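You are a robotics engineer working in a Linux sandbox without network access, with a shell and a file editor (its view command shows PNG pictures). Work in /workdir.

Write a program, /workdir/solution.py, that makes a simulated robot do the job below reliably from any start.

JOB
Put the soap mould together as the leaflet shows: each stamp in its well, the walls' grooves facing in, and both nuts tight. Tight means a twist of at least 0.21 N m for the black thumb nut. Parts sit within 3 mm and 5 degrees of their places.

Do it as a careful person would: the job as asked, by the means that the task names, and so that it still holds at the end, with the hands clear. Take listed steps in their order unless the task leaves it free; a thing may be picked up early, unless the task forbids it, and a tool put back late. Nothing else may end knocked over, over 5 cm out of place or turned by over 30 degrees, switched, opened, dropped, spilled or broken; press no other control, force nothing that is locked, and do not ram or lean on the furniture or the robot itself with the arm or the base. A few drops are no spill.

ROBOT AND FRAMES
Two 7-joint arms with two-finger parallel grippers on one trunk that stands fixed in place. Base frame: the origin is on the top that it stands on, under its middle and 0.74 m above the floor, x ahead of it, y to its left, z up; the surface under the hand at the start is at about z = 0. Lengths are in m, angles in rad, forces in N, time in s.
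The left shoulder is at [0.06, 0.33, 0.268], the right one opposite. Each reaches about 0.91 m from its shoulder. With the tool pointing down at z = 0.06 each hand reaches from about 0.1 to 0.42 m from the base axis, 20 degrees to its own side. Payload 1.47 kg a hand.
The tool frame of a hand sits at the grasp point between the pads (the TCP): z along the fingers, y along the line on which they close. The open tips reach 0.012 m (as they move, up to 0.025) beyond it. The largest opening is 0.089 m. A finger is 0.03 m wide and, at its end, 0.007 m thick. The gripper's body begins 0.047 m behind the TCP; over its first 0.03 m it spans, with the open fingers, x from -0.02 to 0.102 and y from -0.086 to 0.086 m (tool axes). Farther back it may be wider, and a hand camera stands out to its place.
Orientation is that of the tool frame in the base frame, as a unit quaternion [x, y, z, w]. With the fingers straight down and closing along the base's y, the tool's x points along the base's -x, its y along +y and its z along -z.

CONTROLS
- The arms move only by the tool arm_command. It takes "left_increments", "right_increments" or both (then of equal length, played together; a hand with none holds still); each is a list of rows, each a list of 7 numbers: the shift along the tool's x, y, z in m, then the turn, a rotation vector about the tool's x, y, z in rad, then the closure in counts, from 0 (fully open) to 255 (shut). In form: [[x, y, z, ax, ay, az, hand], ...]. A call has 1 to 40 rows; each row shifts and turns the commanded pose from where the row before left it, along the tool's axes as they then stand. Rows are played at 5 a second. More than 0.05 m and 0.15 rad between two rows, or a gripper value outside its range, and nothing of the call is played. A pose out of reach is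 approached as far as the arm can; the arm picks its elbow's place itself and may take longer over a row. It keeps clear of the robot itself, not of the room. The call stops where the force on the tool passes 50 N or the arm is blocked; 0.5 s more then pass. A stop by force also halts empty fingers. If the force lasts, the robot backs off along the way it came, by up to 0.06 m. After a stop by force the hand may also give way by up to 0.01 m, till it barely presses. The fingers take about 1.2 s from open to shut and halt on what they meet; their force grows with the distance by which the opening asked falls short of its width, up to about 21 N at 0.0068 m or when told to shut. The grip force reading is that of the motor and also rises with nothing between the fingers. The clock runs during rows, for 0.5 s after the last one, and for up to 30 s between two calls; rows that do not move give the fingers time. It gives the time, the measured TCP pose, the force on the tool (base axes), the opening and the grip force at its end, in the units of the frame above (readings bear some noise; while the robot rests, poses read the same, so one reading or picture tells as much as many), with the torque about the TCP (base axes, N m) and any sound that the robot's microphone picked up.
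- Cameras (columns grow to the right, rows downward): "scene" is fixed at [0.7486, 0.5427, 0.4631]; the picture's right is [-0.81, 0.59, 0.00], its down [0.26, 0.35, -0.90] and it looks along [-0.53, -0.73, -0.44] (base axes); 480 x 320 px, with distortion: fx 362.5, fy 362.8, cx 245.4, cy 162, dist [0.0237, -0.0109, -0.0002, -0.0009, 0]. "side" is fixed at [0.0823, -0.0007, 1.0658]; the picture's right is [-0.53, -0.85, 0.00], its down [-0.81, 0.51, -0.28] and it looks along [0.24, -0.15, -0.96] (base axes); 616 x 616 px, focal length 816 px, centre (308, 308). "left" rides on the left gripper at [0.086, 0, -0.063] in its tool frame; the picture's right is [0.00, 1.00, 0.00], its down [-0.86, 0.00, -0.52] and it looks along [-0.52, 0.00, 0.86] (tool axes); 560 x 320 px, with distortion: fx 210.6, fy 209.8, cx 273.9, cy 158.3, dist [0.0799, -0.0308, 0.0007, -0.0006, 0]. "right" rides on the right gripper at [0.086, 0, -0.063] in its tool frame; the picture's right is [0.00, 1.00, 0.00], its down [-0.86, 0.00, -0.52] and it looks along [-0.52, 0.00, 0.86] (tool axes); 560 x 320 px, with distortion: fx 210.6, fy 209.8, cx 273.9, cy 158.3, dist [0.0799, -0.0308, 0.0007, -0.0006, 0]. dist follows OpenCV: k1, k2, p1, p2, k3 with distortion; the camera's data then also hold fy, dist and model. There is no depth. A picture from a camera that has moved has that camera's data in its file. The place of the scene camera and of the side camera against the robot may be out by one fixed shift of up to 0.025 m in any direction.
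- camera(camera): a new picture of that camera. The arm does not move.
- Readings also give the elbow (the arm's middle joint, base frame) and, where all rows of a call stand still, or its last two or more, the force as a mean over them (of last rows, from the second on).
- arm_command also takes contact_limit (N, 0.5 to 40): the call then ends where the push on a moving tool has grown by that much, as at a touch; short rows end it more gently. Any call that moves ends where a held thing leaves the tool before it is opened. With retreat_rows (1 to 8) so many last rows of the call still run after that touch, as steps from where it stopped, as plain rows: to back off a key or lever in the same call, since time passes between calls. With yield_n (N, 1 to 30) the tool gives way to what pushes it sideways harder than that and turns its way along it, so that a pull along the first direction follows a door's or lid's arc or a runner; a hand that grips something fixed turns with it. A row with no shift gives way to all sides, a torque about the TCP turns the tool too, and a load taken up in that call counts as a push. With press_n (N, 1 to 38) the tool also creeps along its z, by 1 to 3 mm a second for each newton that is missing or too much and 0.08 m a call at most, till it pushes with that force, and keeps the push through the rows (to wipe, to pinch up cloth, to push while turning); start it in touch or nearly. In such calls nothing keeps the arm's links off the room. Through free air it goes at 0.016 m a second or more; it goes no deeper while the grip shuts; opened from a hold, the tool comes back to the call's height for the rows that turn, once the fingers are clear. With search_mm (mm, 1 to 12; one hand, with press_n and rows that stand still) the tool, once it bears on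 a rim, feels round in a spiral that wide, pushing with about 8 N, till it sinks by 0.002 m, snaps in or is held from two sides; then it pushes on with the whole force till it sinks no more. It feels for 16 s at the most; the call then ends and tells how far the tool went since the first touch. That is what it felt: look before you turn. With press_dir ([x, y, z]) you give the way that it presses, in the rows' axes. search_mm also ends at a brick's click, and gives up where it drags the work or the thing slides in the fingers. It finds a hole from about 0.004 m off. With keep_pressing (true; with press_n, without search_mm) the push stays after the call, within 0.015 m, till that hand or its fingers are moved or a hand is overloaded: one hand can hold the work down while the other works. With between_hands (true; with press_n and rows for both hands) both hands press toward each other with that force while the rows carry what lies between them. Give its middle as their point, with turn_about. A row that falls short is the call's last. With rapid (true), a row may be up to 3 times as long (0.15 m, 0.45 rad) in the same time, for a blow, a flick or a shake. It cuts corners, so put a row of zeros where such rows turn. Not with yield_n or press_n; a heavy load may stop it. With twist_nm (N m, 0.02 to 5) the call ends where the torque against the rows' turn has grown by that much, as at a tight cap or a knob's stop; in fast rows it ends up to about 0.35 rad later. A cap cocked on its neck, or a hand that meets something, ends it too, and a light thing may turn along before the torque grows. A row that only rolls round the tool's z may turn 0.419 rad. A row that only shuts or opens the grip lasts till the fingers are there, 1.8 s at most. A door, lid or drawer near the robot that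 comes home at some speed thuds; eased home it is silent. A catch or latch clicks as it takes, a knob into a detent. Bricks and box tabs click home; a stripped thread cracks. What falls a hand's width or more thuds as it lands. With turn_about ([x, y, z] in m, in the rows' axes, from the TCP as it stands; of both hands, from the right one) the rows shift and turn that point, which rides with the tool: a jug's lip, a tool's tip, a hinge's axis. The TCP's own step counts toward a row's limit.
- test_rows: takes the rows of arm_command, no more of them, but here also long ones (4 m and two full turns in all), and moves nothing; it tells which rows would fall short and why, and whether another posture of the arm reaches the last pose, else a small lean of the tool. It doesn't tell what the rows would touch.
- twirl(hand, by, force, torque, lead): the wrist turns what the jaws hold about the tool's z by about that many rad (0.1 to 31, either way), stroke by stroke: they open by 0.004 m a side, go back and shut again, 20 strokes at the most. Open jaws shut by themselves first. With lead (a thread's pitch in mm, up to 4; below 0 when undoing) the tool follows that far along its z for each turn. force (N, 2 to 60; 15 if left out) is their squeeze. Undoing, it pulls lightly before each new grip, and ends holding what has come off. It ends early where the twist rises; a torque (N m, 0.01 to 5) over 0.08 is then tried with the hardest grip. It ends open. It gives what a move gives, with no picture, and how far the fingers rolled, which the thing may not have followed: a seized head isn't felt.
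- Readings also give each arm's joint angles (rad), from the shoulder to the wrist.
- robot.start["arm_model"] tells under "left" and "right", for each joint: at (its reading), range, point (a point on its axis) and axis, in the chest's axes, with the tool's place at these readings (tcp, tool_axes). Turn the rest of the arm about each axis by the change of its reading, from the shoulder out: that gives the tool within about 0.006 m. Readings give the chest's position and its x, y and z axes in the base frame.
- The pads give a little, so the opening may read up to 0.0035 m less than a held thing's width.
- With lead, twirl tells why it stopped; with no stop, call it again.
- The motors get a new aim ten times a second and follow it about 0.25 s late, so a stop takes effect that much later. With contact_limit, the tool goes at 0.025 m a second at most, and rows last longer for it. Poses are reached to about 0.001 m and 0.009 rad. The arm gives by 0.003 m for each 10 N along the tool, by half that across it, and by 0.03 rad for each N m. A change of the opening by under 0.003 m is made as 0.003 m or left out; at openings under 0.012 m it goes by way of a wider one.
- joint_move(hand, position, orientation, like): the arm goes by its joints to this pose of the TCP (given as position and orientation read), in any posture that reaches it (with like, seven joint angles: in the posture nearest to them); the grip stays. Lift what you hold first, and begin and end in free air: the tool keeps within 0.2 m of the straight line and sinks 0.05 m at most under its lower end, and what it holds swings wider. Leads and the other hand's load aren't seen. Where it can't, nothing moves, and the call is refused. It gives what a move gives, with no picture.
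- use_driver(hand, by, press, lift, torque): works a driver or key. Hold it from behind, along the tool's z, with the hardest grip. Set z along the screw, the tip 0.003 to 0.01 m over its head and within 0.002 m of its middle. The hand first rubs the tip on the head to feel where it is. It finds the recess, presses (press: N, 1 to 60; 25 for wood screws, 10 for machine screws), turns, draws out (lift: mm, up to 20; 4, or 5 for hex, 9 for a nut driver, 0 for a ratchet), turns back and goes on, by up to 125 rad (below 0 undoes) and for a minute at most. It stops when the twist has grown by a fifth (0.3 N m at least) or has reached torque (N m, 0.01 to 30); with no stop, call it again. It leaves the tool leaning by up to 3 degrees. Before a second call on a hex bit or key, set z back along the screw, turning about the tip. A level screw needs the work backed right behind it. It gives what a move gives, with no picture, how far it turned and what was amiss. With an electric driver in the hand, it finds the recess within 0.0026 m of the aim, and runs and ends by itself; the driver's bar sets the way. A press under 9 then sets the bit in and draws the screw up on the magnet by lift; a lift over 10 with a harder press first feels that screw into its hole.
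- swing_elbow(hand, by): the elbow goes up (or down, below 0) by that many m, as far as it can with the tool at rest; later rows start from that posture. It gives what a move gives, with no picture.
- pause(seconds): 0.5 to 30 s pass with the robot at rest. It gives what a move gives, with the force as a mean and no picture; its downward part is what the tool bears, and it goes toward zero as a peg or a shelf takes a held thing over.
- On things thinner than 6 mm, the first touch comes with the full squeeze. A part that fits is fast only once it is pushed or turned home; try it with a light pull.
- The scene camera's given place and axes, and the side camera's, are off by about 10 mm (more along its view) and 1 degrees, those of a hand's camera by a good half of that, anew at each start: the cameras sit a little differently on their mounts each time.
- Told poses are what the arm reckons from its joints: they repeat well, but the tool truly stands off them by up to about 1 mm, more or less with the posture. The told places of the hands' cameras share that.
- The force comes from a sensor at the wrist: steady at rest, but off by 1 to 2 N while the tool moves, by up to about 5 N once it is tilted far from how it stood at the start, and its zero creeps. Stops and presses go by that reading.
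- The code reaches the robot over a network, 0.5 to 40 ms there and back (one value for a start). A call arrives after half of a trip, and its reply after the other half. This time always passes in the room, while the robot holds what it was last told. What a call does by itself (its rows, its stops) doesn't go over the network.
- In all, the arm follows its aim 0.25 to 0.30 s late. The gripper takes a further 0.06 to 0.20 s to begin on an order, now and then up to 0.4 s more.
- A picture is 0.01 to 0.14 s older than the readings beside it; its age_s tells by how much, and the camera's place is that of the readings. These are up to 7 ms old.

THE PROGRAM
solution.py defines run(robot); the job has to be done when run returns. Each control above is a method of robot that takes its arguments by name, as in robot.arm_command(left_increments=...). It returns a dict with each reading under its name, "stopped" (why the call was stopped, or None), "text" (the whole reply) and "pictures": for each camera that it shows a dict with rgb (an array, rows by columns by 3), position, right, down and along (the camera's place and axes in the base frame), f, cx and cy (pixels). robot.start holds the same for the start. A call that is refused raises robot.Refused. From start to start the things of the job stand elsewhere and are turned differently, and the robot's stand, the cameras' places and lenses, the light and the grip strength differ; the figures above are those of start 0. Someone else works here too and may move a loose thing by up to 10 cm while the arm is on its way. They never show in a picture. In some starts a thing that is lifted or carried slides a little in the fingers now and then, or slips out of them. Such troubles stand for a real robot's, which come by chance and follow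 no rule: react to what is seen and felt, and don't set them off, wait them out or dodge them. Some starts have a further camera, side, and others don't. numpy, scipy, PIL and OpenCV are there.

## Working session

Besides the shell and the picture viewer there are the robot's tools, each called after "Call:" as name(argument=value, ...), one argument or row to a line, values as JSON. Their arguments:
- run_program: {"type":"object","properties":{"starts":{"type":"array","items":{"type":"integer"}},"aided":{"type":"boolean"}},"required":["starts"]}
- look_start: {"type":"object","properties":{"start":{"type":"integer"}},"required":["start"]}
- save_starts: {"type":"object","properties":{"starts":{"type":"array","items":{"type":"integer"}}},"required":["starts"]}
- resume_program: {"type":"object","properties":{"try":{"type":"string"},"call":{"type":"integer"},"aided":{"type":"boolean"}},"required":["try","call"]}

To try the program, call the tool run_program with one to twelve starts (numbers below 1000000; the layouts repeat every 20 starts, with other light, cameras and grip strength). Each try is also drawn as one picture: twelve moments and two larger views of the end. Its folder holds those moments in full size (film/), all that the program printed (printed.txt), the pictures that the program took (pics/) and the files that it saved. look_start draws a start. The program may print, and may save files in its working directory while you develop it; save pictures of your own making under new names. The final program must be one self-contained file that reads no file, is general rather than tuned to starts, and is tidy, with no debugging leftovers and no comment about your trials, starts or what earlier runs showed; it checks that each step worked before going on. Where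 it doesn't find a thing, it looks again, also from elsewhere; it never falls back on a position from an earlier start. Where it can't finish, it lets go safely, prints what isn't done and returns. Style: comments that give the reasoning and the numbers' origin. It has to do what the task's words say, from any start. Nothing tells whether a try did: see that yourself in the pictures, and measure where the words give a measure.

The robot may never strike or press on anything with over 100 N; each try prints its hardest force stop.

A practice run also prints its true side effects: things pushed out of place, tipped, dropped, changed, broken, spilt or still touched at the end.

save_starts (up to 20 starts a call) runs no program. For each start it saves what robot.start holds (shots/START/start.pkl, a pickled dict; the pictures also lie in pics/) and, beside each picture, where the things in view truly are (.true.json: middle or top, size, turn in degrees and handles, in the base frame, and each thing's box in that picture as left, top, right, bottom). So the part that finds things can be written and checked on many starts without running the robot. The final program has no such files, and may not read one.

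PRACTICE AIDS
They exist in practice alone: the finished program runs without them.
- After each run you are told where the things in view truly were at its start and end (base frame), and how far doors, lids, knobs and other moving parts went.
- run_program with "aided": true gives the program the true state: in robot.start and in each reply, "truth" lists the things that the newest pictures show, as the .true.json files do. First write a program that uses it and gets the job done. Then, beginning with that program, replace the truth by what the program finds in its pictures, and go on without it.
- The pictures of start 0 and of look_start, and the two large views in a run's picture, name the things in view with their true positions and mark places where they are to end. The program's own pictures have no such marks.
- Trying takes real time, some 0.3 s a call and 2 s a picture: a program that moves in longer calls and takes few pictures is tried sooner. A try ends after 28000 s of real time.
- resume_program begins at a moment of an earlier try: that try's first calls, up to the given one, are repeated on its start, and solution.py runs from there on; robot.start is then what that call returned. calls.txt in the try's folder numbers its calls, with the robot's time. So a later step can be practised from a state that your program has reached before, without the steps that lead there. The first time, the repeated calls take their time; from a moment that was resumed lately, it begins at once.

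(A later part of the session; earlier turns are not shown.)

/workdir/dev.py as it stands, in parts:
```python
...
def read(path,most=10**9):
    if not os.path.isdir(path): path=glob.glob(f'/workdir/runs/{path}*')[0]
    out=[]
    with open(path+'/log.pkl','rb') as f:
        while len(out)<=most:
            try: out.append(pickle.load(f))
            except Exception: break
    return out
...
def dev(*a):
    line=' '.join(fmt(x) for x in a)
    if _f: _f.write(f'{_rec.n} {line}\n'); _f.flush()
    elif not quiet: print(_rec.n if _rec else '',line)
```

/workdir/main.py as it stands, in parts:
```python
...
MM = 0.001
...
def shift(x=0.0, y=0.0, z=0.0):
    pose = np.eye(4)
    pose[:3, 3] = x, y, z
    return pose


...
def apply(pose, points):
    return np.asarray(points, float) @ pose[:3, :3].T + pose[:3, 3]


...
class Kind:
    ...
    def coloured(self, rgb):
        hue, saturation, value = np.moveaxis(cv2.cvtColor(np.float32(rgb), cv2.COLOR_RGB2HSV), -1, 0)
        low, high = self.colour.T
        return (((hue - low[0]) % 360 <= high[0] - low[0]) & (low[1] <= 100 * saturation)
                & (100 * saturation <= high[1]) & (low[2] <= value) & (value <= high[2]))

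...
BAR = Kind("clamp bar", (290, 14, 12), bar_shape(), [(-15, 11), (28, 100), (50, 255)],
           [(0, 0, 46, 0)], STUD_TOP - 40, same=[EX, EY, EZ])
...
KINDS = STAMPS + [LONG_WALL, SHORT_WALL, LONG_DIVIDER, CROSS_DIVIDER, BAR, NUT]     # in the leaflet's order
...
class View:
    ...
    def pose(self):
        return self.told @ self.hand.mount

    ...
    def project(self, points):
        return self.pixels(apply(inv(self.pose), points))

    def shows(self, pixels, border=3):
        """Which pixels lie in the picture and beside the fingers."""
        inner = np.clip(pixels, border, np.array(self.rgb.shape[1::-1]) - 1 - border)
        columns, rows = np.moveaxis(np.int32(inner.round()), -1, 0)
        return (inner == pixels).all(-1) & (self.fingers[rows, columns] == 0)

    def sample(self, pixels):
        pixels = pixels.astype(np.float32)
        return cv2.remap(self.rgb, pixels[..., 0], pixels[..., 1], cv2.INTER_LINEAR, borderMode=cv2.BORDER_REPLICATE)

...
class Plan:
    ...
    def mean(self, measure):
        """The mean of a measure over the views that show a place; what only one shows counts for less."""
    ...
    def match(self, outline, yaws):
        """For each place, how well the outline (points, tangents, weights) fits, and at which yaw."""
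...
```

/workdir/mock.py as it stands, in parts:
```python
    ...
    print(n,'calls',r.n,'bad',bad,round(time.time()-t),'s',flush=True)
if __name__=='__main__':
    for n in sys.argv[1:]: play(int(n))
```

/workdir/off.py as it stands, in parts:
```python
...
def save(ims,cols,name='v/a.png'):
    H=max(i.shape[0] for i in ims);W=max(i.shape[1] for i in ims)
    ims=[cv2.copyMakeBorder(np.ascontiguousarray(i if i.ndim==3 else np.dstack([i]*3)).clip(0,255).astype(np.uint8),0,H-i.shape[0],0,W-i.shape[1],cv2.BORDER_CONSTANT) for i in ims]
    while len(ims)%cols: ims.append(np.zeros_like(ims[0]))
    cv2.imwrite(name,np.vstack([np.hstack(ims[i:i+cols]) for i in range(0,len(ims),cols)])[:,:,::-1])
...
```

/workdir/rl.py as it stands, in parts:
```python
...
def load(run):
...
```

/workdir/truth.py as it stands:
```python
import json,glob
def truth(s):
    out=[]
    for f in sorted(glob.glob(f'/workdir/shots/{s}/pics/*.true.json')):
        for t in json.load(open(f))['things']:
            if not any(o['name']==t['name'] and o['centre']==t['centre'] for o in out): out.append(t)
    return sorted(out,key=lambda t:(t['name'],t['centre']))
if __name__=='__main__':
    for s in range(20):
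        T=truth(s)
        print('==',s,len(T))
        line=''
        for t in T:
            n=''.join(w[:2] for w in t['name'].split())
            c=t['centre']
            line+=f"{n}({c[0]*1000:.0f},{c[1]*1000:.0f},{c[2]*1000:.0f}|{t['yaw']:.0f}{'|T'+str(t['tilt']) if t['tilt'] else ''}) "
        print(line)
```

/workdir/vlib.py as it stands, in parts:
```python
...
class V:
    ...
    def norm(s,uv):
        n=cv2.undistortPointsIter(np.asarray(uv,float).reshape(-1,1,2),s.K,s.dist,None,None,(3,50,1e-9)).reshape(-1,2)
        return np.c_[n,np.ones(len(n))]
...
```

```bash
cd /workdir
ls -la runs/020_start107 | head -30; du -sh runs; df -h . | tail -1; cat runs/020_start102/dev.txt | cut -c1-200 | sed -n '1,40p'
```

```text
total 159932
drwxr-xr-x  4 agent agent      4096 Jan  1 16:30 .
drwxr-xr-x 42 agent agent      4096 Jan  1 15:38 ..
-rw-r--r--  1 agent agent     27597 Jan  1  1970 calls.txt
-rw-r--r--  1 agent agent     32499 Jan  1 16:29 dev.txt
drwxr-xr-x  2 agent agent      4096 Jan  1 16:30 film
-rw-r--r--  1 agent agent   1732551 Jan  1  1970 film.png
-rw-r--r--  1 agent agent 161827590 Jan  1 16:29 log.pkl
drwxr-xr-x  2 agent agent     20480 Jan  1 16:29 pics
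-rw-r--r--  1 agent agent      1974 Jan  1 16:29 printed.txt
-rw-r--r--  1 agent agent     94434 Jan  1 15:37 solution.py
3.1G	runs
/dev/vda        252G  4.6G   77G   6% /
45 rough base <309.9 -95.4 24.8|r-0.2 p-0.2 y170.0> 0.84
60 calibration 0.78
60 base right <309.8 -95.6 33.0|r0.0 p-0.0 y-9.3> 0.78 mount <-2.1 1.4 -7.5|r-0.1 p0.3 y-0.6>
76 calibration 0.82
76 base left <309.4 -95.6 33.0|r0.0 p-0.0 y-9.3> 0.82 mount <1.9 -2.0 -1.6|r-0.5 p0.3 y-0.2>
76 leaflet <587.6 -98.4 134.5|r0.2 p-60.8 y0.4>
76 found lavender stamp 2 <307.0 -385.4 15.5|r0.1 p1.8 y0.0> 0.77 <283.1 -292.6 15.3|r-1.5 p1.4 y-0.0> 0.74
76 found pine stamp 2 <379.2 -385.4 15.2|r-1.2 p0.1 y-0.0> 0.80 <507.0 -379.5 12.6|r-0.6 p20.7 y-0.1> 0.76
76 found honey stamp 2 <429.3 -379.5 15.1|r-0.7 p-1.2 y0.0> 0.79 <422.9 -278.4 12.4|r-20.3 p-1.6 y0.3> 0.77
76 found long wall 2 <216.5 195.2 28.3|r1.5 p0.2 y89.0> 0.76 <289.5 153.9 28.4|r0.7 p0.2 y91.4> 0.76
76 found short wall 2 <373.6 256.5 27.8|r-0.2 p-0.1 y89.0> 0.82 <402.3 185.0 27.9|r0.4 p-0.1 y-88.7> 0.76
76 found long divider 1 <320.3 193.3 28.2|r0.1 p0.2 y89.0> 0.72
76 found cross divider 2 <423.1 124.9 27.6|r-0.2 p0.4 y88.6> 0.69 <425.4 258.5 27.7|r-0.2 p-0.5 y88.8> 0.63
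76 found clamp bar 1 <350.1 -448.6 21.5|r-1.7 p-0.1 y0.1> 0.80
76 found thumb nut 2 <211.5 -262.7 8.7|r-0.5 p-2.3 y0.0> 0.67 <348.6 -261.4 8.8|r-1.1 p-0.2 y0.0> 0.63
83   measure lavender stamp <282.8 -292.6 15.2|r1.2 p2.4 y-0.0> 0.84 -> <283.0 -292.7 15.3|r-0.0 p-0.0 y-135.3> 0.81
83 direct lavender stamp right <-2.9 0.0 24.6|r180.0 p12.0 y-0.0> 0.0540 0.89 [0.18 -0.27 0.00 2.93 -0.03 0.69 -0.06] 1.36
89   last look [-0.3 -0.4 -0.7]m 0.74 92.92
89   measure lavender stamp <282.8 -292.9 14.7|r-0.3 p1.1 y-0.0> 0.78 -> <283.2 -292.8 15.2|r-0.0 p0.0 y0.0> 0.76
91   last look [-0.4 -0.3 -0.4]m 0.62 99.67
91   measure lavender stamp <282.9 -293.0 14.9|r-0.3 p0.7 y-0.0> 0.73 -> <283.2 -292.9 15.2|r-0.0 p0.0 y-0.0> 0.71
94   shut 0.0356 [-0.09 -0.39 0.30] [40.0 -20.0 0.0]m
99   in hand [0.78 -0.67 0.00] [0.83 -0.86 -0.00] [0.78 -0.67 0.00]
99   base <-0.2 0.1 0.0|r0.0 p0.0 y-0.0> 0.76 247.90 0.76
101   in hand [0.53 -0.51 -0.01] [0.53 0.39 0.00] [0.53 -0.51 -0.01]
102   feed [-0.1 0.1 0.6]m [-0.24 -0.68 1.66] [40.0 20.0 20.0]m True
114   check lavender stamp <-0.3 0.5 -0.1|r-1.6 p1.0 y-0.0> 0.82 248.03
120   measure lavender stamp <307.2 -385.7 15.8|r1.1 p1.9 y0.0> 0.77 -> <307.2 -385.7 15.3|r0.0 p0.0 y-0.0> 0.74
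120 direct lavender stamp right <0.0 0.0 23.5|r180.0 p-0.0 y0.0> 0.0540 0.49 [-0.22 -0.30 0.00 3.01 -0.00 0.43 0.04] 1.07
126   last look [0.0 -0.2 0.6]m 0.85 87.95
126   measure lavender stamp <307.1 -385.8 15.7|r0.5 p2.0 y0.0> 0.80 -> <307.1 -385.8 15.7|r0.5 p2.0 y0.0> 0.80
128   last look [-0.1 1.2 1.0]m 0.0000 102.05
128 MISHAP the lavender stamp is no longer where it was 
136   refresh lavender stamp <306.6 -384.6 14.8|r1.6 p-0.8 y75.3> 0.0000 138.94
136 found lavender stamp 1 <343.6 -326.5 15.4|r3.0 p3.8 y0.1> 0.85
142   refresh thumb nut <348.7 -262.1 9.8|r-2.7 p-0.7 y0.1> 0.59 136.75
142   measure lavender stamp <344.3 -326.8 16.5|r0.6 p1.4 y0.0> 0.75 -> <344.0 -326.8 15.3|r0.0 p-0.0 y132.4> 0.72
142 direct lavender stamp right <0.0 0.0 23.5|r180.0 p-0.0 y0.0> 0.0540 0.25 [0.01 -0.19 0.00 2.91 -0.00 0.42 0.01] 1.07
148   last look [-0.1 -0.2 0.5]m 0.81 87.72
148   measure lavender stamp <344.1 -326.9 16.1|r-0.3 p1.7 y-0.0> 0.77 -> <344.1 -326.9 16.1|r-0.3 p1.7 y-0.0> 0.77
```

```bash
cd /workdir && tail -n 22 runs/020_start102/dev.txt | cut -c1-220; echo; grep -n "long divider\|MISHAP\|last look" runs/020_start110/dev.txt | tail -n 50 | cut -c1-220; cat off.py rl.py
```

```text
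577 found long divider 1 <217.8 165.0 9.1|r89.0 p-0.3 y88.9> 0.45
627   refresh long divider <216.6 165.0 8.5|r90.3 p-1.2 y88.6> 0.15 264.14
627 found long divider 1 <320.2 193.6 28.1|r-0.3 p-0.0 y89.0> 0.85
633   refresh long divider <320.1 193.4 27.2|r0.2 p-0.2 y89.0> 0.29 277.78
633 found long divider 1 <319.3 48.3 9.5|r80.3 p0.1 y-0.9> 0.45
639   refresh cross divider <422.7 122.4 27.8|r-1.2 p-0.3 y89.1> 0.56 177.18
639   refresh long divider <318.7 48.3 10.6|r-100.7 p-0.3 y-1.1> 0.0499 297.46
639 found long divider 1 <320.9 254.7 27.9|r0.3 p0.4 y89.3> 0.45
645   refresh long divider <321.4 254.5 27.6|r-179.5 p0.6 y89.2> 0.26 265.46
645 found long divider 1 <320.2 193.3 27.2|r0.3 p-0.1 y89.0> 0.86
652 no view the left hand may not go to [0.24 0.26 0.16]: it found no way there; nothing moved
675 no view the right hand may not go to [ 0.24 -0.26  0.16]: it found no way there; nothing moved
697   refresh cross divider <423.0 122.5 28.1|r-1.3 p-1.3 y89.2> 0.55 171.78
697   refresh long divider <320.2 193.5 27.5|r0.3 p-0.1 y89.1> 0.23 278.95
697 found long divider 1 <291.9 89.2 7.0|r89.7 p-1.6 y178.7> 0.44
703   refresh cross divider <422.6 122.9 28.0|r-1.9 p0.6 y88.6> 0.49 201.19
703   refresh long divider <290.8 89.0 8.1|r87.4 p-0.6 y179.1> 0.0363 261.78
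703 found long divider 1 <291.9 295.2 9.3|r90.3 p-1.3 y-2.7> 0.53
709   refresh long divider <292.2 297.3 10.7|r91.2 p-3.2 y-2.3> 0.0000 293.32
709 found long divider 1 <320.5 193.2 27.2|r0.1 p0.1 y89.1> 0.87
715   refresh long divider <320.0 193.3 27.4|r0.3 p-0.2 y89.0> 0.23 279.20
715 found long divider 1 <330.6 87.7 4.1|r93.5 p0.1 y179.1> 0.46

197:626 found long divider 1 <254.3 470.3 27.3|r-178.5 p0.9 y0.8> 0.55
198:632   refresh long divider <252.6 469.8 28.2|r-0.5 p1.2 y1.2> 0.0000 232.56
199:632 found long divider 1 <291.8 301.5 27.1|r0.0 p0.2 y90.4> 0.84
200:638   refresh long divider <291.6 302.2 26.8|r0.5 p-0.1 y90.3> 0.30 290.34
201:638 found long divider 1 <291.7 301.9 20.7|r5.9 p-0.3 y90.3> 0.51
202:638   measure long divider <291.7 301.8 20.9|r6.0 p0.0 y90.4> 0.56 -> <291.7 301.8 20.9|r6.0 p0.0 y90.4> 0.56
203:638 direct long divider left <0.0 0.0 27.0|r180.0 p-0.0 y0.0> 0.0220 0.51 [0.11 -0.34 0.00 2.97 0.02 0.62 -1.47] 1.00
204:643   last look [-1.1 0.2 0.3]m 0.0000 90.13
205:643 MISHAP the long divider is no longer where it was 
206:651   refresh long divider <291.4 301.9 20.5|r5.8 p-0.3 y90.3> 0.49 285.32
207:651   measure long divider <291.3 301.8 20.3|r5.8 p-0.2 y90.4> 0.49 -> <291.3 301.8 20.3|r5.8 p-0.2 y90.4> 0.49
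208:651 direct long divider left <0.0 0.0 27.0|r180.0 p-0.0 y0.0> 0.0220 0.52 [0.11 -0.35 0.00 2.98 0.02 0.61 -1.46] 1.00
209:656   last look [-1.9 0.3 0.6]m 0.10 85.28
210:656 MISHAP the long divider is no longer where it was 
211:664   refresh long divider <291.4 302.2 20.7|r5.8 p-0.6 y90.2> 0.51 286.46
212:664   measure long divider <291.7 302.0 21.5|r5.9 p-0.4 y90.3> 0.55 -> <291.7 302.0 21.5|r5.9 p-0.4 y90.3> 0.55
213:664 direct long divider left <0.0 0.0 27.0|r180.0 p-0.0 y0.0> 0.0220 0.51 [0.12 -0.35 0.00 2.97 0.01 0.62 -1.46] 1.00
214:669   last look [-1.3 -1.1 0.6]m 0.0529 89.16
215:669 MISHAP the long divider is no longer where it was 
216:677   refresh long divider <292.6 302.0 23.9|r-173.8 p-0.6 y90.2> 0.43 274.88
217:677 found long divider 1 <269.4 156.0 8.8|r79.2 p1.1 y0.0> 0.51
218:683   refresh long divider <268.5 157.2 8.6|r82.8 p1.1 y0.7> 0.0000 310.32
219:683 found long divider 1 <291.9 302.0 27.8|r0.3 p0.4 y90.5> 0.87
220:689   refresh long divider <291.5 302.2 26.7|r0.4 p-0.1 y90.3> 0.24 288.94
221:689 found long divider 1 <268.8 156.1 8.4|r-99.3 p-1.1 y0.8> 0.50
222:695   refresh long divider <268.4 157.0 9.0|r-96.2 p-0.4 y0.3> 0.0000 306.57
223:695 found long divider 1 <291.9 301.4 28.3|r0.4 p0.5 y90.5> 0.86
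224:745   refresh long divider <291.5 302.2 26.6|r0.4 p0.1 y90.4> 0.30 287.84
225:745 found long divider 1 <268.9 156.1 8.3|r80.1 p2.0 y-0.2> 0.52
226:751   refresh long divider <268.7 155.6 10.1|r-103.1 p1.0 y-1.3> 0.0000 306.58
227:751 found long divider 1 <291.8 303.1 27.0|r0.2 p0.1 y90.4> 0.88
228:757   refresh long divider <291.3 302.1 26.7|r0.5 p-0.0 y90.4> 0.24 290.44
229:757 found long divider 1 <269.5 156.8 10.1|r80.0 p0.5 y0.3> 0.51
230:763   refresh long divider <268.5 157.5 8.1|r81.6 p0.7 y0.6> 0.0000 309.11
231:763 found long divider 1 <291.6 301.8 27.8|r0.3 p0.4 y90.5> 0.87
232:813   refresh long divider <291.6 302.2 26.7|r0.4 p-0.1 y90.3> 0.30 289.42
233:813 found long divider 1 <269.8 156.5 9.4|r79.8 p-0.8 y0.7> 0.53
234:819   refresh long divider <268.9 156.9 9.0|r83.4 p0.4 y0.5> 0.0000 310.58
235:819 found long divider 1 <291.9 302.3 27.3|r0.2 p0.3 y90.4> 0.87
236:825   refresh long divider <291.5 302.3 26.9|r0.5 p-0.1 y90.3> 0.24 289.99
237:825 found long divider 1 <254.3 470.2 28.2|r-177.9 p1.2 y1.1> 0.54
238:831   refresh long divider <253.0 469.9 26.1|r1.8 p0.1 y1.3> 0.0000 230.30
239:831 found long divider 1 <292.0 301.7 27.4|r0.0 p0.2 y90.4> 0.84
242:883   refresh long divider <291.5 302.2 26.8|r0.5 p0.0 y90.4> 0.29 289.66
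243:883 found long divider 1 <254.0 470.8 27.1|r-178.7 p0.8 y0.7> 0.53
244:889   refresh long divider <252.5 471.2 27.8|r1.7 p1.7 y0.4> 0.0000 233.88
245:889 found long divider 1 <291.9 301.6 27.2|r0.0 p0.1 y90.4> 0.83
246:895   refresh long divider <291.4 302.2 26.8|r0.5 p-0.1 y90.3> 0.24 290.04
247:895 found long divider 1 <294.5 300.7 29.6|r6.7 p1.3 y90.8> 0.51
248:895   measure long divider <294.5 298.4 29.5|r-173.3 p-1.3 y90.0> 0.28 -> <294.5 298.4 29.5|r-173.3 p-1.3 y90.0> 0.28
# offline helpers
from main import *
import dev, time
np.set_printoptions(suppress=True,precision=2,linewidth=170)
class FH:
    def __init__(s,name): s.name=name; s.mount=np.eye(4); s.opening=0.089
def views_of(run):
    log=dev.read(run); H={n:FH(n) for n in ('left','right')}; V={'left':[],'right':[]}
    for i,(name,kw,r) in enumerate(log):
        for n in H:
            if n+'_opening' in r: H[n].opening=r[n+'_opening']; H[n].pose=shift(*r[n+'_position'])
        if name=='camera' and kw['camera'] in H:
            n=kw['camera']; v=View(r['pictures'][n],H[n]); v.raw=r['pictures'][n]['rgb']; v.call=i; V[n].append(v)
    return log,H,V
def draw(v,items,sc=2,gamma=1.0,mask=False):
    im=cv2.resize((255*(v.raw/255.)**gamma).astype(np.uint8),None,fx=sc,fy=sc,interpolation=cv2.INTER_CUBIC)
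    for it in items:
        shape,pose=it[:2]
        pts=shape.visible_edges(apply(inv(pose),v.pose[:3,3]))[0]
        if not len(pts): continue
        for u in v.project(apply(pose,pts)):
            if abs(u).max()<2000: cv2.circle(im,tuple(((u+0.5)*sc-0.5).round().astype(int)),1 if sc>2 else 0,it[2] if len(it)>2 else (0,255,0),-1)
    if mask:
        m=cv2.resize(v.fingers,None,fx=sc,fy=sc,interpolation=cv2.INTER_NEAREST)
        cv2.drawContours(im,cv2.findContours(m,cv2.RETR_LIST,cv2.CHAIN_APPROX_NONE)[0],-1,(255,0,255),1)
    return im
def save(ims,cols,name='v/a.png'):
    H=max(i.shape[0] for i in ims);W=max(i.shape[1] for i in ims)
    ims=[cv2.copyMakeBorder(np.ascontiguousarray(i if i.ndim==3 else np.dstack([i]*3)).clip(0,255).astype(np.uint8),0,H-i.shape[0],0,W-i.shape[1],cv2.BORDER_CONSTANT) for i in ims]
    while len(ims)%cols: ims.append(np.zeros_like(ims[0]))
    cv2.imwrite(name,np.vstack([np.hstack(ims[i:i+cols]) for i in range(0,len(ims),cols)])[:,:,::-1])
def ps(p): 
    s=six_of(p); return np.r_[s[:3]*1000,s[3:]/DEG]
# views of a run with its mounts
from off import *
from truth import truth
import re,glob
def load(run):
    log,H,V=views_of(run); B={}
    def P(g):
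        x=np.array(g,float); M=shift(*x[:3]*MM); M[:3,:3]=Rotation.from_euler('xyz',x[3:],degrees=True).as_matrix(); return M
    pat=r'<(\S+) (\S+) (\S+)\|r(\S+) p(\S+) y(\S+)>'
    for l in open(glob.glob(f'runs/{run}*')[0]+'/dev.txt'):
        m=re.match(r'\d+ base (\w+) '+pat+r' .* mount '+pat,l)
        if m: B[m.group(1)]=P(m.groups()[1:7]); H[m.group(1)].mount=P(m.groups()[7:])
    W={}
    for n in V:
        for v in V[n]: v.mask_fingers(); W[v.call]=v
    return log,H,W,B
```

```bash
cd /workdir && export OMP_NUM_THREADS=1 OPENBLAS_NUM_THREADS=1 && cat > sh.py <<'E'
# python sh.py RUN call call ... : montage of the pictures taken at (or just before) these calls
import sys,glob,os
from off import *
def pics(run,calls):
    log=dev.read(run,max(calls)); out=[]
    for c in calls:
        while log[c][0]!='camera': c-=1
        im=np.ascontiguousarray(log[c][2]['pictures'][log[c][1]['camera']]['rgb']).copy(); cv2.putText(im,f'{run[-3:]} {c} {log[c][1]["camera"]}',(4,14),0,0.5,(255,0,0),1); out.append(im)
    return out
if __name__=='__main__':
    ims=[]; run=None; calls=[]
    for a in sys.argv[1:]+['_end']:
        if '_' in a:
            if calls: ims+=pics(run,calls)
            run,calls=a,[]
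        else: calls.append(int(a))
    save(ims,3 if len(ims)>4 else 2)
E
python sh.py 020_start102 630 633 020_start110 635 638 643 020_start107 0$(grep "direct long divider" runs/020_start107/dev.txt | head -1 | cut -d' ' -f1)
```

```text
(no output)
```

View /workdir/v/a.png

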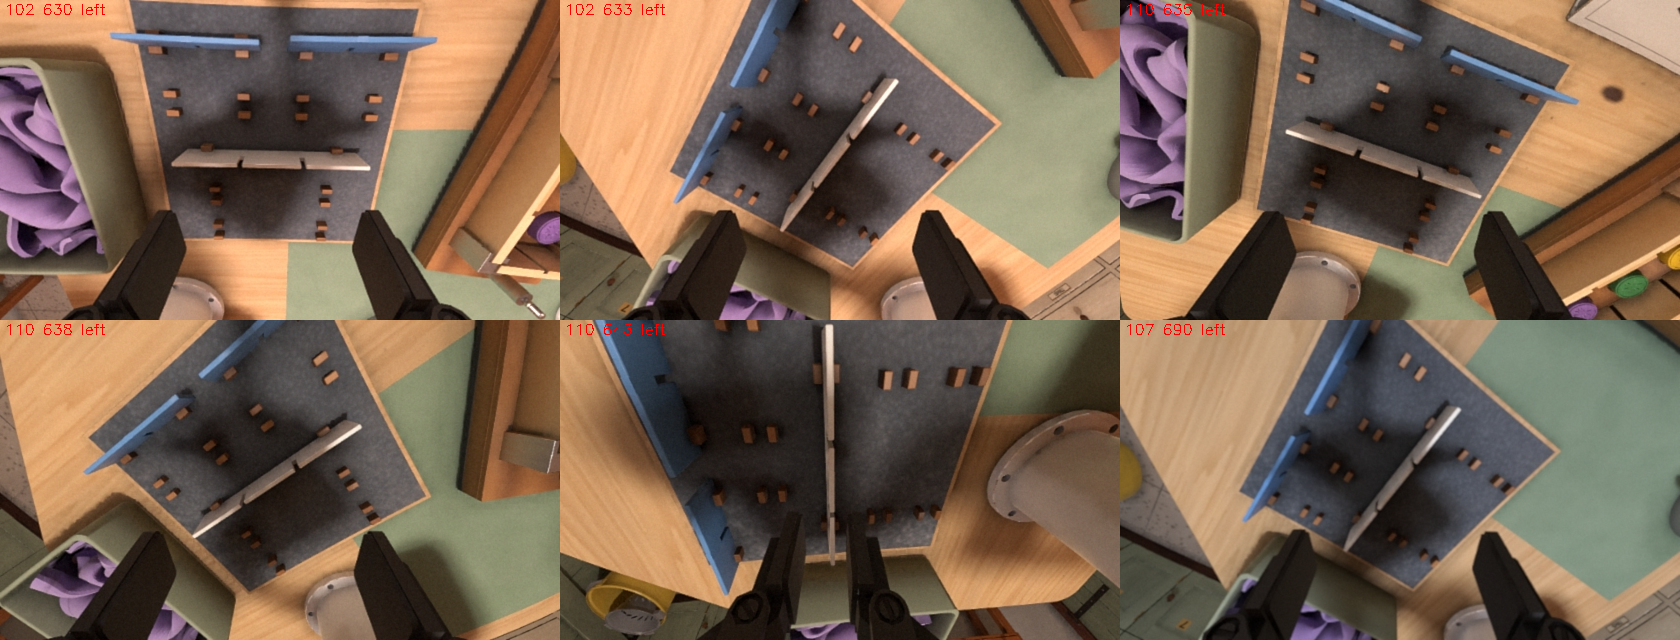

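```bash
cd /workdir && export OMP_NUM_THREADS=1 OPENBLAS_NUM_THREADS=1 && cat > col.py <<'E'
from rl import *
import pickle,sys
pat=r'<(\S+) (\S+) (\S+)\|r(\S+) p(\S+) y(\S+)>'
def P(g):
    x=np.array(g,float); M=shift(*x[:3]*MM); M[:3,:3]=Rotation.from_euler('xyz',x[3:],degrees=True).as_matrix(); return M
out={}
for d in sorted(glob.glob('runs/020_*')):
    run=d[5:]; log,H,W,B=load(run); calls=sorted(W); del log
    T=truth(int(run.split('start')[1])%20)
    def add(k,pose,c,n):
        for cc in [x for x in calls if x<=c][-n:]:
            v=W[cc]; pts=apply(pose,k.core); pts=pts[pts[:,2]>=np.median(pts[:,2])-2*MM]; px=v.project(pts); keep=v.shows(px)&((pts-v.pose[:3,3])@v.pose[:3,2]>0)
            if keep.any(): out.setdefault((k.name,run),{})[cc,tuple(pose[:2,3].round(2))]=v.sample(px[None])[0,keep]
    for l in open(d+'/dev.txt'):
        m=re.match(r'(\d+)   measure ([a-z ]+) .* -> '+pat+r' (\S+)',l) or re.match(r'(\d+)   refresh (long divider) '+pat+r' (\S+)',l)
        if m:
            k=next(k for k in KINDS if k.name==m.group(2)); p=P(m.groups()[2:8])
            if float(m.group(9))>0.62 or any(t['name']==k.name and np.linalg.norm(np.array(t['centre'])-p[:3,3])<0.003 for t in T): add(k,p,int(m.group(1)),2)
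        m=re.match(r'(\d+)   check ([a-z ]+) '+pat+r' (\S+)',l)
pickle.dump(out,open('col.pkl','wb'))
E
python col.py; cat > col2.py <<'E'
from off import *
import pickle
out=pickle.load(open('col.pkl','rb'))
for k in KINDS:
    print(k.name,k.colour.tolist())
    for (n,run),d in out.items():
        if n==k.name:
            a=np.concatenate(list(d.values())); hsv=cv2.cvtColor(np.float32(a[None]),cv2.COLOR_RGB2HSV)[0]; hsv[:,1]*=100
            if k is BAR: hsv[:,0]=(hsv[:,0]+180)%360-180
            sh=[k.coloured(x[None])[0].mean() for x in d.values()]
            print('  ',run[-3:],len(d),*[np.percentile(hsv[:,i],[5,50,95]).round().astype(int) for i in range(3)],'share min %.2f mean %.2f'%(min(sh),np.mean(sh)))
E
python col2.py
```

```text
lavender stamp [[250.0, 345.0], [20.0, 70.0], [30.0, 255.0]]
   102 11 [256 263 298] [34 38 42] [ 52 125 184] share min 1.00 mean 1.00
   103 10 [274 284 319] [25 37 41] [ 50 129 152] share min 1.00 mean 1.00
   104 8 [281 289 318] [33 38 42] [ 59  96 172] share min 1.00 mean 1.00
   105 11 [284 286 316] [31 37 42] [ 59 139 154] share min 1.00 mean 1.00
   106 8 [294 299 324] [31 36 44] [ 54 126 153] share min 1.00 mean 1.00
   107 11 [264 267 303] [35 39 43] [ 54 150 187] share min 1.00 mean 1.00
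   108 8 [279 285 316] [34 37 40] [ 58 113 170] share min 1.00 mean 1.00
   110 8 [271 273 297] [32 37 41] [ 58 143 159] share min 1.00 mean 1.00
   111 8 [264 267 286] [32 37 41] [ 59 132 157] share min 1.00 mean 1.00
   114 8 [296 304 331] [28 35 47] [ 50  97 156] share min 1.00 mean 1.00
   116 8 [282 303 327] [30 36 42] [ 42  70 149] share min 1.00 mean 1.00
   118 8 [269 272 291] [32 36 40] [ 73 142 173] share min 1.00 mean 1.00
pine stamp [[70.0, 160.0], [26.0, 85.0], [20.0, 190.0]]
   102 8 [125 139 144] [39 45 49] [ 55 110 136] share min 1.00 mean 1.00
   104 8 [ 92 121 124] [27 34 50] [ 44 110 134] share min 0.92 mean 0.98
   105 8 [ 92 107 118] [29 44 54] [ 36  60 124] share min 1.00 mean 1.00
   106 8 [ 87 107 113] [32 41 56] [ 39  97 128] share min 1.00 mean 1.00
   107 8 [105 137 143] [32 39 47] [ 40 110 142] share min 1.00 mean 1.00
   108 11 [ 98 122 124] [33 41 50] [ 43 112 139] share min 1.00 mean 1.00
   110 8 [ 99 116 129] [34 43 54] [ 33  60 123] share min 1.00 mean 1.00
   111 8 [102 130 136] [34 42 52] [ 35  82 121] share min 1.00 mean 1.00
   114 8 [ 82 106 112] [31 40 60] [ 31  97 127] share min 1.00 mean 1.00
   116 8 [ 92 116 120] [31 40 56] [ 32  96 127] share min 1.00 mean 1.00
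   118 11 [ 99 128 132] [32 41 52] [ 40  94 129] share min 1.00 mean 1.00
honey stamp [[32.0, 56.0], [60.0, 100.0], [70.0, 255.0]]
   102 8 [39 48 50] [55 68 85] [ 79 180 223] share min 0.17 mean 0.82
   104 8 [36 38 40] [61 70 85] [119 233 253] share min 0.83 mean 0.96
   105 8 [35 39 40] [68 78 88] [107 191 216] share min 1.00 mean 1.00
   106 8 [34 37 39] [70 79 89] [107 210 234] share min 1.00 mean 1.00
   107 8 [38 43 44] [54 65 84] [105 209 228] share min 0.33 mean 0.71
   108 17 [35 40 44] [67 81 89] [ 84 141 242] share min 0.86 mean 0.99
   110 8 [38 43 44] [59 70 89] [ 87 181 216] share min 0.67 mean 0.92
   111 10 [38 43 45] [60 78 89] [ 76 136 199] share min 0.67 mean 0.93
   114 8 [34 37 39] [69 80 91] [ 97 196 224] share min 1.00 mean 1.00
   116 8 [34 41 43] [63 76 92] [ 77 176 223] share min 1.00 mean 1.00
   118 8 [36 42 43] [61 72 90] [ 71 168 209] share min 0.75 mean 0.95
long wall [[20.0, 50.0], [18.0, 62.0], [90.0, 255.0]]
   102 8 [23 24 31] [36 60 64] [107 144 254] share min 0.50 mean 0.75
   104 8 [31 32 41] [17 38 43] [ 88 119 209] share min 0.67 mean 0.88
   105 8 [28 29 39] [21 49 54] [ 89 119 247] share min 0.50 mean 0.90
   106 60 [27 28 31] [38 53 56] [ 95 131 225] share min 0.75 mean 0.96
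   107 8 [26 27 30] [28 52 56] [ 81 109 218] share min 0.50 mean 0.90
   108 55 [26 28 31] [49 57 60] [ 97 115 136] share min 0.75 mean 0.98
   110 8 [25 27 33] [35 59 63] [107 128 249] share min 0.50 mean 0.81
   111 9 [27 28 35] [26 47 52] [106 129 246] share min 1.00 mean 1.00
   114 8 [25 26 30] [35 56 63] [ 81 110 225] share min 0.67 mean 0.86
   116 8 [26 27 31] [44 58 62] [ 92 118 186] share min 0.67 mean 0.91
   118 8 [27 29 35] [22 50 56] [ 92 123 243] share min 0.83 mean 0.97
short wall [[20.0, 50.0], [18.0, 62.0], [90.0, 255.0]]
   102 8 [23 24 26] [46 60 61] [ 95 151 206] share min 0.92 mean 0.98
   104 8 [30 32 35] [33 38 43] [ 79 128 146] share min 0.58 mean 0.91
   105 8 [28 29 30] [45 48 50] [ 86 129 136] share min 0.67 mean 0.93
   106 8 [27 28 30] [48 50 54] [ 88 137 148] share min 0.58 mean 0.94
   107 40 [25 26 31] [28 56 62] [ 66  97 221] share min 0.33 mean 0.68
   110 8 [25 26 27] [57 59 62] [ 85 129 142] share min 0.50 mean 0.89
   111 8 [27 28 30] [45 48 50] [ 87 129 139] share min 0.67 mean 0.93
   114 8 [25 26 27] [50 54 58] [ 76 120 129] share min 0.42 mean 0.88
   116 12 [27 28 32] [40 54 61] [ 73 124 218] share min 0.83 mean 0.94
   118 8 [27 29 30] [46 50 53] [ 82 125 131] share min 0.67 mean 0.93
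long divider [[0.0, 360.0], [0.0, 24.0], [90.0, 255.0]]
   102 16 [19 21 26] [13 32 36] [148 169 254] share min 0.08 mean 0.19
   104 4 [  8  29 221] [ 1  4 10] [102 134 255] share min 0.92 mean 0.98
   105 4 [22 24 29] [ 5 16 21] [104 144 231] share min 0.92 mean 0.98
   106 4 [19 24 28] [ 7 21 28] [ 95 145 234] share min 0.42 mean 0.79
   107 7 [  7  22 335] [ 1 16 25] [101 136 250] share min 0.42 mean 0.85
   110 30 [23 25 28] [18 31 35] [126 141 231] share min 0.00 mean 0.19
   111 6 [18 21 25] [ 3 17 26] [119 143 244] share min 0.58 mean 0.89
   114 6 [20 23 27] [ 7 22 35] [100 163 252] share min 0.33 mean 0.54
   116 4 [25 27 38] [ 8 27 31] [ 99 140 250] share min 0.25 mean 0.33
   118 4 [19 25 28] [ 4 20 25] [ 90 124 228] share min 0.58 mean 0.77
cross divider [[195.0, 235.0], [22.0, 85.0], [40.0, 255.0]]
   104 8 [213 215 216] [45 52 56] [ 65 111 150] share min 1.00 mean 1.00
   105 8 [213 215 217] [35 43 46] [ 65  98 116] share min 1.00 mean 1.00
   106 8 [211 215 217] [26 36 42] [ 60  92 119] share min 1.00 mean 1.00
   107 8 [214 215 217] [34 38 42] [59 89 99] share min 1.00 mean 1.00
   111 8 [214 216 218] [34 43 46] [ 66 100 114] share min 1.00 mean 1.00
   114 8 [213 216 219] [30 34 38] [ 59  80 193] share min 1.00 mean 1.00
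   116 8 [210 213 215] [18 28 36] [54 74 93] share min 0.42 mean 0.79
   118 8 [212 214 216] [28 39 44] [ 60  88 108] share min 1.00 mean 1.00
clamp bar [[-15.0, 11.0], [28.0, 100.0], [50.0, 255.0]]
   104 4 [-2  1  3] [35 64 78] [157 199 228] share min 1.00 mean 1.00
   105 4 [2 3 4] [50 73 83] [ 83 165 182] share min 1.00 mean 1.00
   106 4 [3 4 5] [51 74 83] [ 91 177 191] share min 1.00 mean 1.00
   107 4 [-10   0   2] [32 64 72] [101 173 212] share min 1.00 mean 1.00
   111 4 [-2  1  3] [32 63 74] [ 90 153 180] share min 1.00 mean 1.00
   114 4 [4 4 5] [75 82 85] [135 148 154] share min 1.00 mean 1.00
   116 4 [3 4 5] [43 71 79] [ 80 156 189] share min 1.00 mean 1.00
   118 4 [-2  2  4] [35 65 77] [ 86 164 195] share min 1.00 mean 1.00
thumb nut [[0.0, 360.0], [0.0, 42.0], [0.0, 125.0]]
   104 2 [  2 173 345] [ 7 15 37] [27 54 82] share min 1.00 mean 1.00
   105 32 [  1   7 359] [ 9 11 37] [31 64 89] share min 0.67 mean 0.98
   106 8 [10 15 19] [13 16 21] [ 63  78 114] share min 1.00 mean 1.00
   107 12 [ 16 223 322] [ 4 10 29] [ 27  49 107] share min 0.86 mean 0.99
   111 4 [ 16 217 260] [ 4  8 24] [21 52 72] share min 1.00 mean 1.00
   114 6 [ 8 14 20] [14 17 48] [ 30  62 112] share min 0.50 mean 0.92
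   116 4 [22 29 35] [ 7  8 10] [ 58  70 108] share min 1.00 mean 1.00
   118 7 [ 12  76 295] [ 2  9 52] [18 42 80] share min 0.76 mean 0.94
```

```bash
cd /workdir && grep -n "" runs/020_start105/dev.txt | sed -n '/check clamp bar/,$p' | cut -d: -f2- | head -42 | cut -c1-200; echo; sed -n '/check clamp bar/,$p' runs/020_start104/dev.txt | head -90 | cut -c1-200
```

```text
640   check clamp bar <-0.5 -0.1 -0.2|r-2.7 p0.1 y0.0> 0.64 539.91
646   measure thumb nut <207.9 -167.8 8.1|r-8.7 p1.3 y-0.2> 0.61 -> <207.9 -167.8 8.1|r-8.7 p1.3 y-0.2> 0.61
646 direct thumb nut right <0.0 0.0 19.9|r180.0 p-0.0 y0.0> 0.0480 1.33 [0.88 -0.28 0.00 3.00 -0.15 0.55 -0.41] 1.00
652   last look [-0.2 -1.7 -0.8]m 0.56 93.70
652   measure thumb nut <208.2 -168.1 9.2|r10.0 p1.8 y172.0> 0.54 -> <208.0 -166.9 8.5|r0.0 p-0.0 y171.8> 0.53
654   last look [-0.2 -2.1 -1.9]m 0.34 98.46
654   measure thumb nut <207.8 -167.3 7.9|r-0.3 p1.4 y-0.0> 0.51 -> <208.1 -166.8 8.5|r0.0 p-0.0 y-0.0> 0.51
657   shut 0.0293 [-1.27 -0.34 0.60] [0.04 -0.21 0.01]
662   in hand [0.24 0.20 0.00] [0.35 2.29 0.00] [0.24 0.20 0.00]
662   SLID <-0.0 -0.0 -2.3|r0.0 p0.0 y0.0>
662   base <0.1 -0.1 -0.0|r-0.0 p0.0 y-0.1> 0.74 140.50 0.74
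664   in hand [0.38 0.05 -0.00] [0.38 0.14 -0.00] [0.38 0.05 -0.00]
665   feed [-0.6 -0.8 -2.7]m [-2.33 -0.68 -0.86] [0.04 -0.19 -0.04] True
718   twirl 37.46 [-0.3 -0.8 -7.3]m [-1.44 -0.59 0.16] [0.41 -0.23 0.15 2.63 0.06 0.73 -0.72] the twist at the wrist rose to the torque asked for
729   check thumb nut <-0.1 0.6 0.1|r2.7 p0.9 y0.0> 0.61 256.20
735   measure thumb nut <337.8 -226.5 16.0|r-5.0 p0.4 y-0.1> 0.70 -> <338.1 -225.7 16.5|r-0.0 p0.0 y-0.0> 0.67
735 direct thumb nut right <0.0 0.0 19.9|r180.0 p-0.0 y0.0> 0.0480 0.25 [0.36 -0.14 0.00 2.86 -0.00 0.41 -0.43] 1.00
741   last look [-0.3 -0.5 0.2]m 0.55 93.50
741   measure thumb nut <338.0 -226.5 17.0|r-4.9 p0.5 y-0.0> 0.66 -> <337.9 -225.8 16.5|r-0.0 p0.0 y-0.0> 0.62
743   last look [0.1 -0.2 0.1]m 0.19 99.98
743 MISHAP the thumb nut is no longer where it was 
751   measure thumb nut <337.9 -226.4 16.2|r-4.6 p-0.5 y0.0> 0.66 -> <338.0 -225.7 16.5|r-0.0 p-0.0 y-0.0> 0.66
751 direct thumb nut right <0.0 0.0 19.9|r180.0 p-0.0 y0.0> 0.0480 0.25 [0.36 -0.14 0.00 2.86 -0.00 0.41 -0.43] 1.00
757   last look [-0.5 -0.6 -0.5]m 0.57 93.01
757   measure thumb nut <338.0 -226.5 16.8|r-4.9 p-0.4 y0.0> 0.63 -> <337.9 -225.7 16.5|r-0.0 p-0.0 y-0.0> 0.61
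759   last look [-0.3 -0.6 -0.5]m 0.17 99.98
759 MISHAP the thumb nut is no longer where it was 
767   measure thumb nut <337.8 -226.4 16.0|r-4.4 p-0.3 y-0.0> 0.68 -> <338.0 -225.7 16.5|r0.0 p-0.0 y-91.2> 0.67
767 direct thumb nut right <0.0 0.0 19.9|r180.0 p-0.0 y0.0> 0.0480 0.25 [0.36 -0.14 0.00 2.86 -0.00 0.41 -0.43] 1.00
773   last look [-0.3 -0.5 -0.3]m 0.56 93.39
773   measure thumb nut <338.0 -226.5 16.6|r-4.9 p-0.3 y0.0> 0.64 -> <337.9 -225.8 16.5|r-0.0 p-0.0 y-0.0> 0.62
775   last look [-0.2 -0.1 -0.0]m 0.11 99.97
775 MISHAP the thumb nut is no longer where it was 
783   measure thumb nut <337.9 -226.3 16.4|r-4.2 p-0.4 y0.0> 0.64 -> <337.9 -225.7 16.5|r-0.0 p-0.0 y0.0> 0.64
783 direct thumb nut right <0.0 0.0 19.9|r180.0 p-0.0 y0.0> 0.0480 0.25 [0.36 -0.14 0.00 2.86 -0.00 0.41 -0.43] 1.00
789   last look [-0.4 -0.4 -0.3]m 0.57 93.20
789   measure thumb nut <337.9 -226.5 16.9|r-5.2 p-0.5 y-0.0> 0.62 -> <337.8 -225.7 16.5|r-0.0 p0.0 y-0.0> 0.61
791   last look [0.2 -0.3 -0.0]m 0.0574 99.98
791 MISHAP the thumb nut is no longer where it was 
799   measure thumb nut <338.1 -226.3 16.4|r-5.3 p-2.0 y0.1> 0.67 -> <337.9 -225.6 16.5|r0.0 p-0.0 y-91.7> 0.66
799 direct thumb nut right <0.0 0.0 19.9|r180.0 p-0.0 y0.0> 0.0480 0.25 [0.36 -0.14 0.00 2.86 -0.00 0.41 -0.43] 1.00
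805   last look [-0.3 -0.6 -0.5]m 0.56 93.12

602   check clamp bar <-0.2 -0.0 0.5|r-3.6 p0.1 y-0.2> 0.67 542.30
609   refresh thumb nut <215.2 423.2 13.0|r0.6 p9.6 y-0.2> 0.33 136.03
609 found thumb nut 1 <205.1 388.3 19.5|r93.0 p0.0 y54.6> 0.47
615   refresh thumb nut <206.7 388.0 22.0|r88.3 p0.1 y52.1> 0.33 85.69
615 found thumb nut 1 <208.6 398.2 12.7|r64.6 p3.3 y-84.5> 0.56
615   measure thumb nut <208.1 398.4 12.5|r63.1 p3.1 y-84.8> 0.50 -> <217.0 406.5 30.0|r58.5 p2.2 y-86.6> 0.50
615 spare thumb nut <15.9 0.0 5.8|r180.0 p70.0 y-0.0> <220.4 406.8 46.6|r180.0 p11.4 y4.8> <102.0 -67.1 39.9|r180.0 p25.0 y-90.0>
620   last look [-0.2 -0.1 0.5]m 0.35 35.12
620   measure thumb nut <217.4 406.8 31.0|r58.6 p0.2 y-84.9> 0.44 -> <217.4 406.8 31.0|r58.6 p0.2 y-84.9> 0.44
622   last look [0.8 0.7 -1.0]m 0.32 72.41
622   measure thumb nut <217.5 407.7 31.1|r59.4 p0.9 y-83.3> 0.36 -> <217.5 407.7 31.1|r59.4 p0.9 y-83.3> 0.36
624   stopped short 0.0434 stopped in row 1 (left hand): the force on the tool changed by as much as was asked; the commanded pose now lies on the row's line, as far along as the tool got
625 MISHAP the fingers did not get down beside the thumb nut 
633   measure thumb nut <221.1 -269.5 8.6|r-3.3 p-1.1 y0.0> 0.65 -> <220.9 -269.1 8.5|r-0.0 p-0.0 y-0.0> 0.64
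633 direct thumb nut right <4.2 0.0 19.6|r180.0 p12.0 y-0.0> 0.0480 3.79 [0.26 -0.44 0.00 3.12 0.17 0.65 0.38] 1.36
639   last look [-0.5 0.5 -0.6]m 0.64 87.23
639   measure thumb nut <221.4 -269.1 9.0|r-1.6 p-1.7 y0.0> 0.64 -> <220.9 -268.9 8.5|r-0.0 p-0.0 y0.0> 0.62
641   last look [-0.8 -0.1 -0.2]m 0.64 94.74
641   measure thumb nut <221.3 -269.2 9.1|r-1.4 p-1.3 y0.0> 0.63 -> <220.7 -268.9 8.5|r-0.0 p-0.0 y0.0> 0.60
643   stopped short 0.0055 stopped in row 6 (right hand): the force on the tool changed by as much as was asked; the commanded pose now lies on the row's line, as far along as the tool got
645   shut 0.0296 [0.11 -0.48 2.04] [-0.13 0.06 -0.01]
650   in hand [0.48 -0.11 0.00] [0.48 -0.11 0.00] [0.48 -0.11 0.00]
650   base <0.2 0.1 0.0|r-0.0 p-0.0 y-0.1> 0.73 127.62 0.73
652   in hand [0.55 -0.22 0.01] [0.56 -0.34 0.01] [0.55 -0.22 0.01]
653   feed [-0.5 0.2 -0.6]m [-1.47 -0.30 1.15] [-0.03 0.09 0.00] True
706   twirl 38.28 [-1.2 0.3 -7.5]m [0.46 0.33 0.29] [0.04 -0.38 0.28 2.75 0.14 0.76 0.82] the twist at the wrist rose to the torque asked for
717   check thumb nut <0.4 0.2 1.1|r3.1 p-1.3 y-0.0> 0.65 248.30
725   refresh thumb nut <216.6 405.9 32.5|r61.5 p-0.3 y-83.2> 0.46 78.02
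725   measure thumb nut <217.0 405.2 33.1|r62.0 p-0.1 y-82.9> 0.46 -> <217.3 403.9 33.4|r61.8 p2.9 y-85.0> 0.48
725 spare thumb nut <-15.9 0.0 5.8|r180.0 p-70.0 y0.0> <219.6 404.2 50.1|r180.0 p-8.2 y-173.4> <97.0 -55.0 39.9|r180.0 p-25.0 y-45.0>
730   last look [-1.5 -0.9 -0.8]m 0.22 76.81
730 MISHAP the thumb nut is no longer where it was 
738   refresh thumb nut <217.8 403.0 35.0|r62.7 p-1.1 y-85.5> 0.41 78.56
738 found thumb nut 1 <209.1 391.6 17.8|r80.8 p-0.0 y44.8> 0.44
744   refresh thumb nut <211.7 390.6 19.3|r77.0 p0.7 y48.6> 0.31 111.94
744 found thumb nut 1 <208.6 399.3 18.9|r61.6 p0.8 y-88.6> 0.50
744   measure thumb nut <208.9 399.0 19.2|r62.3 p0.8 y-88.6> 0.50 -> <209.0 399.0 19.4|r62.0 p1.0 y-88.5> 0.51
744 handover thumb nut left <-18.4 0.0 8.0|r116.6 p-90.0 y63.4> <-0.0 -0.0 -19.9|r-0.0 p-0.0 y-90.0> <360.0 0.0 230.0|r-180.0 p45.0 y-90.0>
749   last look [1.4 -1.0 0.4]m 0.16 69.59
749 MISHAP the thumb nut is no longer where it was 
757   refresh thumb nut <210.8 399.7 21.6|r64.1 p0.2 y-87.5> 0.45 77.24
757 found thumb nut 1 <335.6 267.9 7.9|r5.5 p-4.4 y-0.2> 0.55
763   refresh thumb nut <333.9 268.2 8.3|r6.0 p-7.7 y-0.6> 0.28 135.25
763 found thumb nut 1 <386.7 294.2 17.3|r82.6 p-0.7 y82.2> 0.39
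769   refresh thumb nut <387.8 293.1 17.0|r88.2 p-0.4 y85.3> 0.43 106.57
769 found thumb nut 1 <459.7 298.9 35.1|r83.5 p0.1 y89.8> 0.46
775   refresh thumb nut <462.5 298.7 33.5|r78.6 p0.0 y89.2> 0.33 114.93
775 found thumb nut 1 <354.2 393.3 18.7|r52.8 p-0.1 y-90.2> 0.58
825   refresh thumb nut <354.6 393.9 19.2|r49.9 p0.6 y-89.2> 0.24 108.27
825 found thumb nut 1 <382.4 493.0 13.9|r60.4 p0.9 y-178.8> 0.44
832   refresh thumb nut <383.0 494.6 12.9|r63.1 p1.2 y-178.3> 0.31 104.30
832 found thumb nut 1 <366.7 483.4 29.2|r90.3 p0.2 y-12.2> 0.47
838   refresh thumb nut <365.5 484.0 29.0|r90.0 p0.2 y-10.3> 0.50 100.76
838   measure thumb nut <365.5 483.8 29.1|r89.0 p0.3 y-8.7> 0.49 -> <365.9 483.8 29.1|r86.2 p0.1 y0.1> 0.53
838 direct thumb nut left <16.5 0.0 13.8|r180.0 p50.0 y-0.0> 0.0480 3.57 [-0.16 -0.01 0.00 2.73 -1.18 0.68 2.45] 7.50
844   last look [-0.1 -0.7 -0.3]m 0.67 30.63
844   measure thumb nut <366.4 483.8 29.5|r87.5 p-0.0 y-0.7> 0.49 -> <366.4 483.8 29.5|r87.5 p-0.0 y-0.7> 0.49
846   last look [0.1 -0.1 -1.0]m 0.68 37.76
846   measure thumb nut <367.0 483.6 29.3|r87.1 p0.0 y0.1> 0.58 -> <367.0 483.6 29.3|r87.1 p0.0 y0.1> 0.58
848   stopped short 0.0389 stopped in row 2 (left hand): the force on the tool changed by as much as was asked; the commanded pose now lies on the row's line, as far along as the tool got
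849 MISHAP the fingers did not get down beside the thumb nut 
857   refresh thumb nut <366.8 485.3 25.4|r86.3 p0.0 y0.8> 0.48 78.17
857   measure thumb nut <367.1 485.4 24.2|r86.4 p0.1 y1.2> 0.50 -> <365.3 485.2 22.3|r86.5 p0.0 y0.5> 0.52
857 direct thumb nut left <13.3 0.0 21.6|r180.0 p50.0 y-0.0> 0.0480 3.64 [-0.14 0.03 0.00 2.72 -1.19 0.69 2.51] 9.35
863   last look [0.1 -2.9 -0.1]m 0.48 30.29
863   measure thumb nut <365.3 485.4 22.6|r86.8 p-0.1 y-0.4> 0.47 -> <365.3 485.4 22.6|r86.8 p-0.1 y-0.4> 0.47
865   last look [-0.4 -1.5 -0.2]m 0.59 37.05
865   measure thumb nut <364.6 484.8 20.6|r89.0 p-0.0 y-0.2> 0.44 -> <364.6 484.8 20.6|r89.0 p-0.0 y-0.2> 0.44
867   stopped short 0.0465 stopped in row 1 (left hand): the force on the tool changed by as much as was asked; the commanded pose now lies on the row's line, as far along as the tool got
868 MISHAP the fingers did not get down beside the thumb nut 
876   refresh thumb nut <366.6 485.1 18.6|r84.0 p-0.1 y-1.2> 0.45 80.11
876 found thumb nut 1 <309.7 346.8 20.7|r60.9 p-4.8 y-52.7> 0.48
882   refresh thumb nut <310.8 345.4 20.7|r62.8 p-3.5 y-50.3> 0.22 100.56
882 found thumb nut 1 <331.7 388.4 16.9|r69.7 p2.3 y-176.1> 0.48
888   refresh thumb nut <332.3 387.7 19.9|r71.1 p1.5 y-178.1> 0.37 109.25
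888 found thumb nut 1 <207.7 431.1 16.2|r-7.5 p6.1 y-0.3> 0.55
894   refresh thumb nut <207.4 428.5 15.6|r-6.9 p7.1 y-0.5> 0.32 136.96
894 found thumb nut 1 <221.8 342.0 25.8|r49.4 p1.4 y2.0> 0.44
944   refresh thumb nut <221.4 341.6 26.3|r47.9 p3.1 y3.9> 0.34 121.62
944 found thumb nut 1 <94.0 377.1 7.0|r2.2 p-8.5 y-0.1> 0.46
950   refresh thumb nut <93.3 376.1 6.3|r4.8 p-6.6 y-0.0> 0.25 101.30
950 found thumb nut 1 <229.5 464.3 15.4|r54.0 p-4.3 y174.1> 0.48
956   refresh thumb nut <229.3 465.3 14.4|r57.8 p-3.2 y175.6> 0.26 121.40
956 found thumb nut 1 <217.8 399.6 25.5|r96.0 p-0.2 y138.3> 0.45
962   refresh thumb nut <216.8 401.0 27.9|r95.1 p-0.4 y140.3> 0.41 107.34
962 found thumb nut 1 <215.2 398.8 25.7|r54.3 p4.3 y-83.8> 0.52
962   measure thumb nut <215.4 398.9 26.1|r54.3 p4.4 y-83.8> 0.50 -> <216.5 410.7 29.5|r58.5 p4.7 y-83.0> 0.51
962 spare thumb nut <13.1 0.0 13.3|r180.0 p70.0 y-0.0> <212.0 409.9 47.6|r180.0 p11.3 y9.9> <102.0 -51.9 43.3|r180.0 p25.0 y-90.0>
967   last look [-0.4 -0.4 0.3]m 0.39 35.92
967   measure thumb nut <217.1 410.7 30.1|r61.1 p-1.3 y-82.3> 0.51 -> <217.1 410.7 30.1|r61.1 p-1.3 y-82.3> 0.51
```

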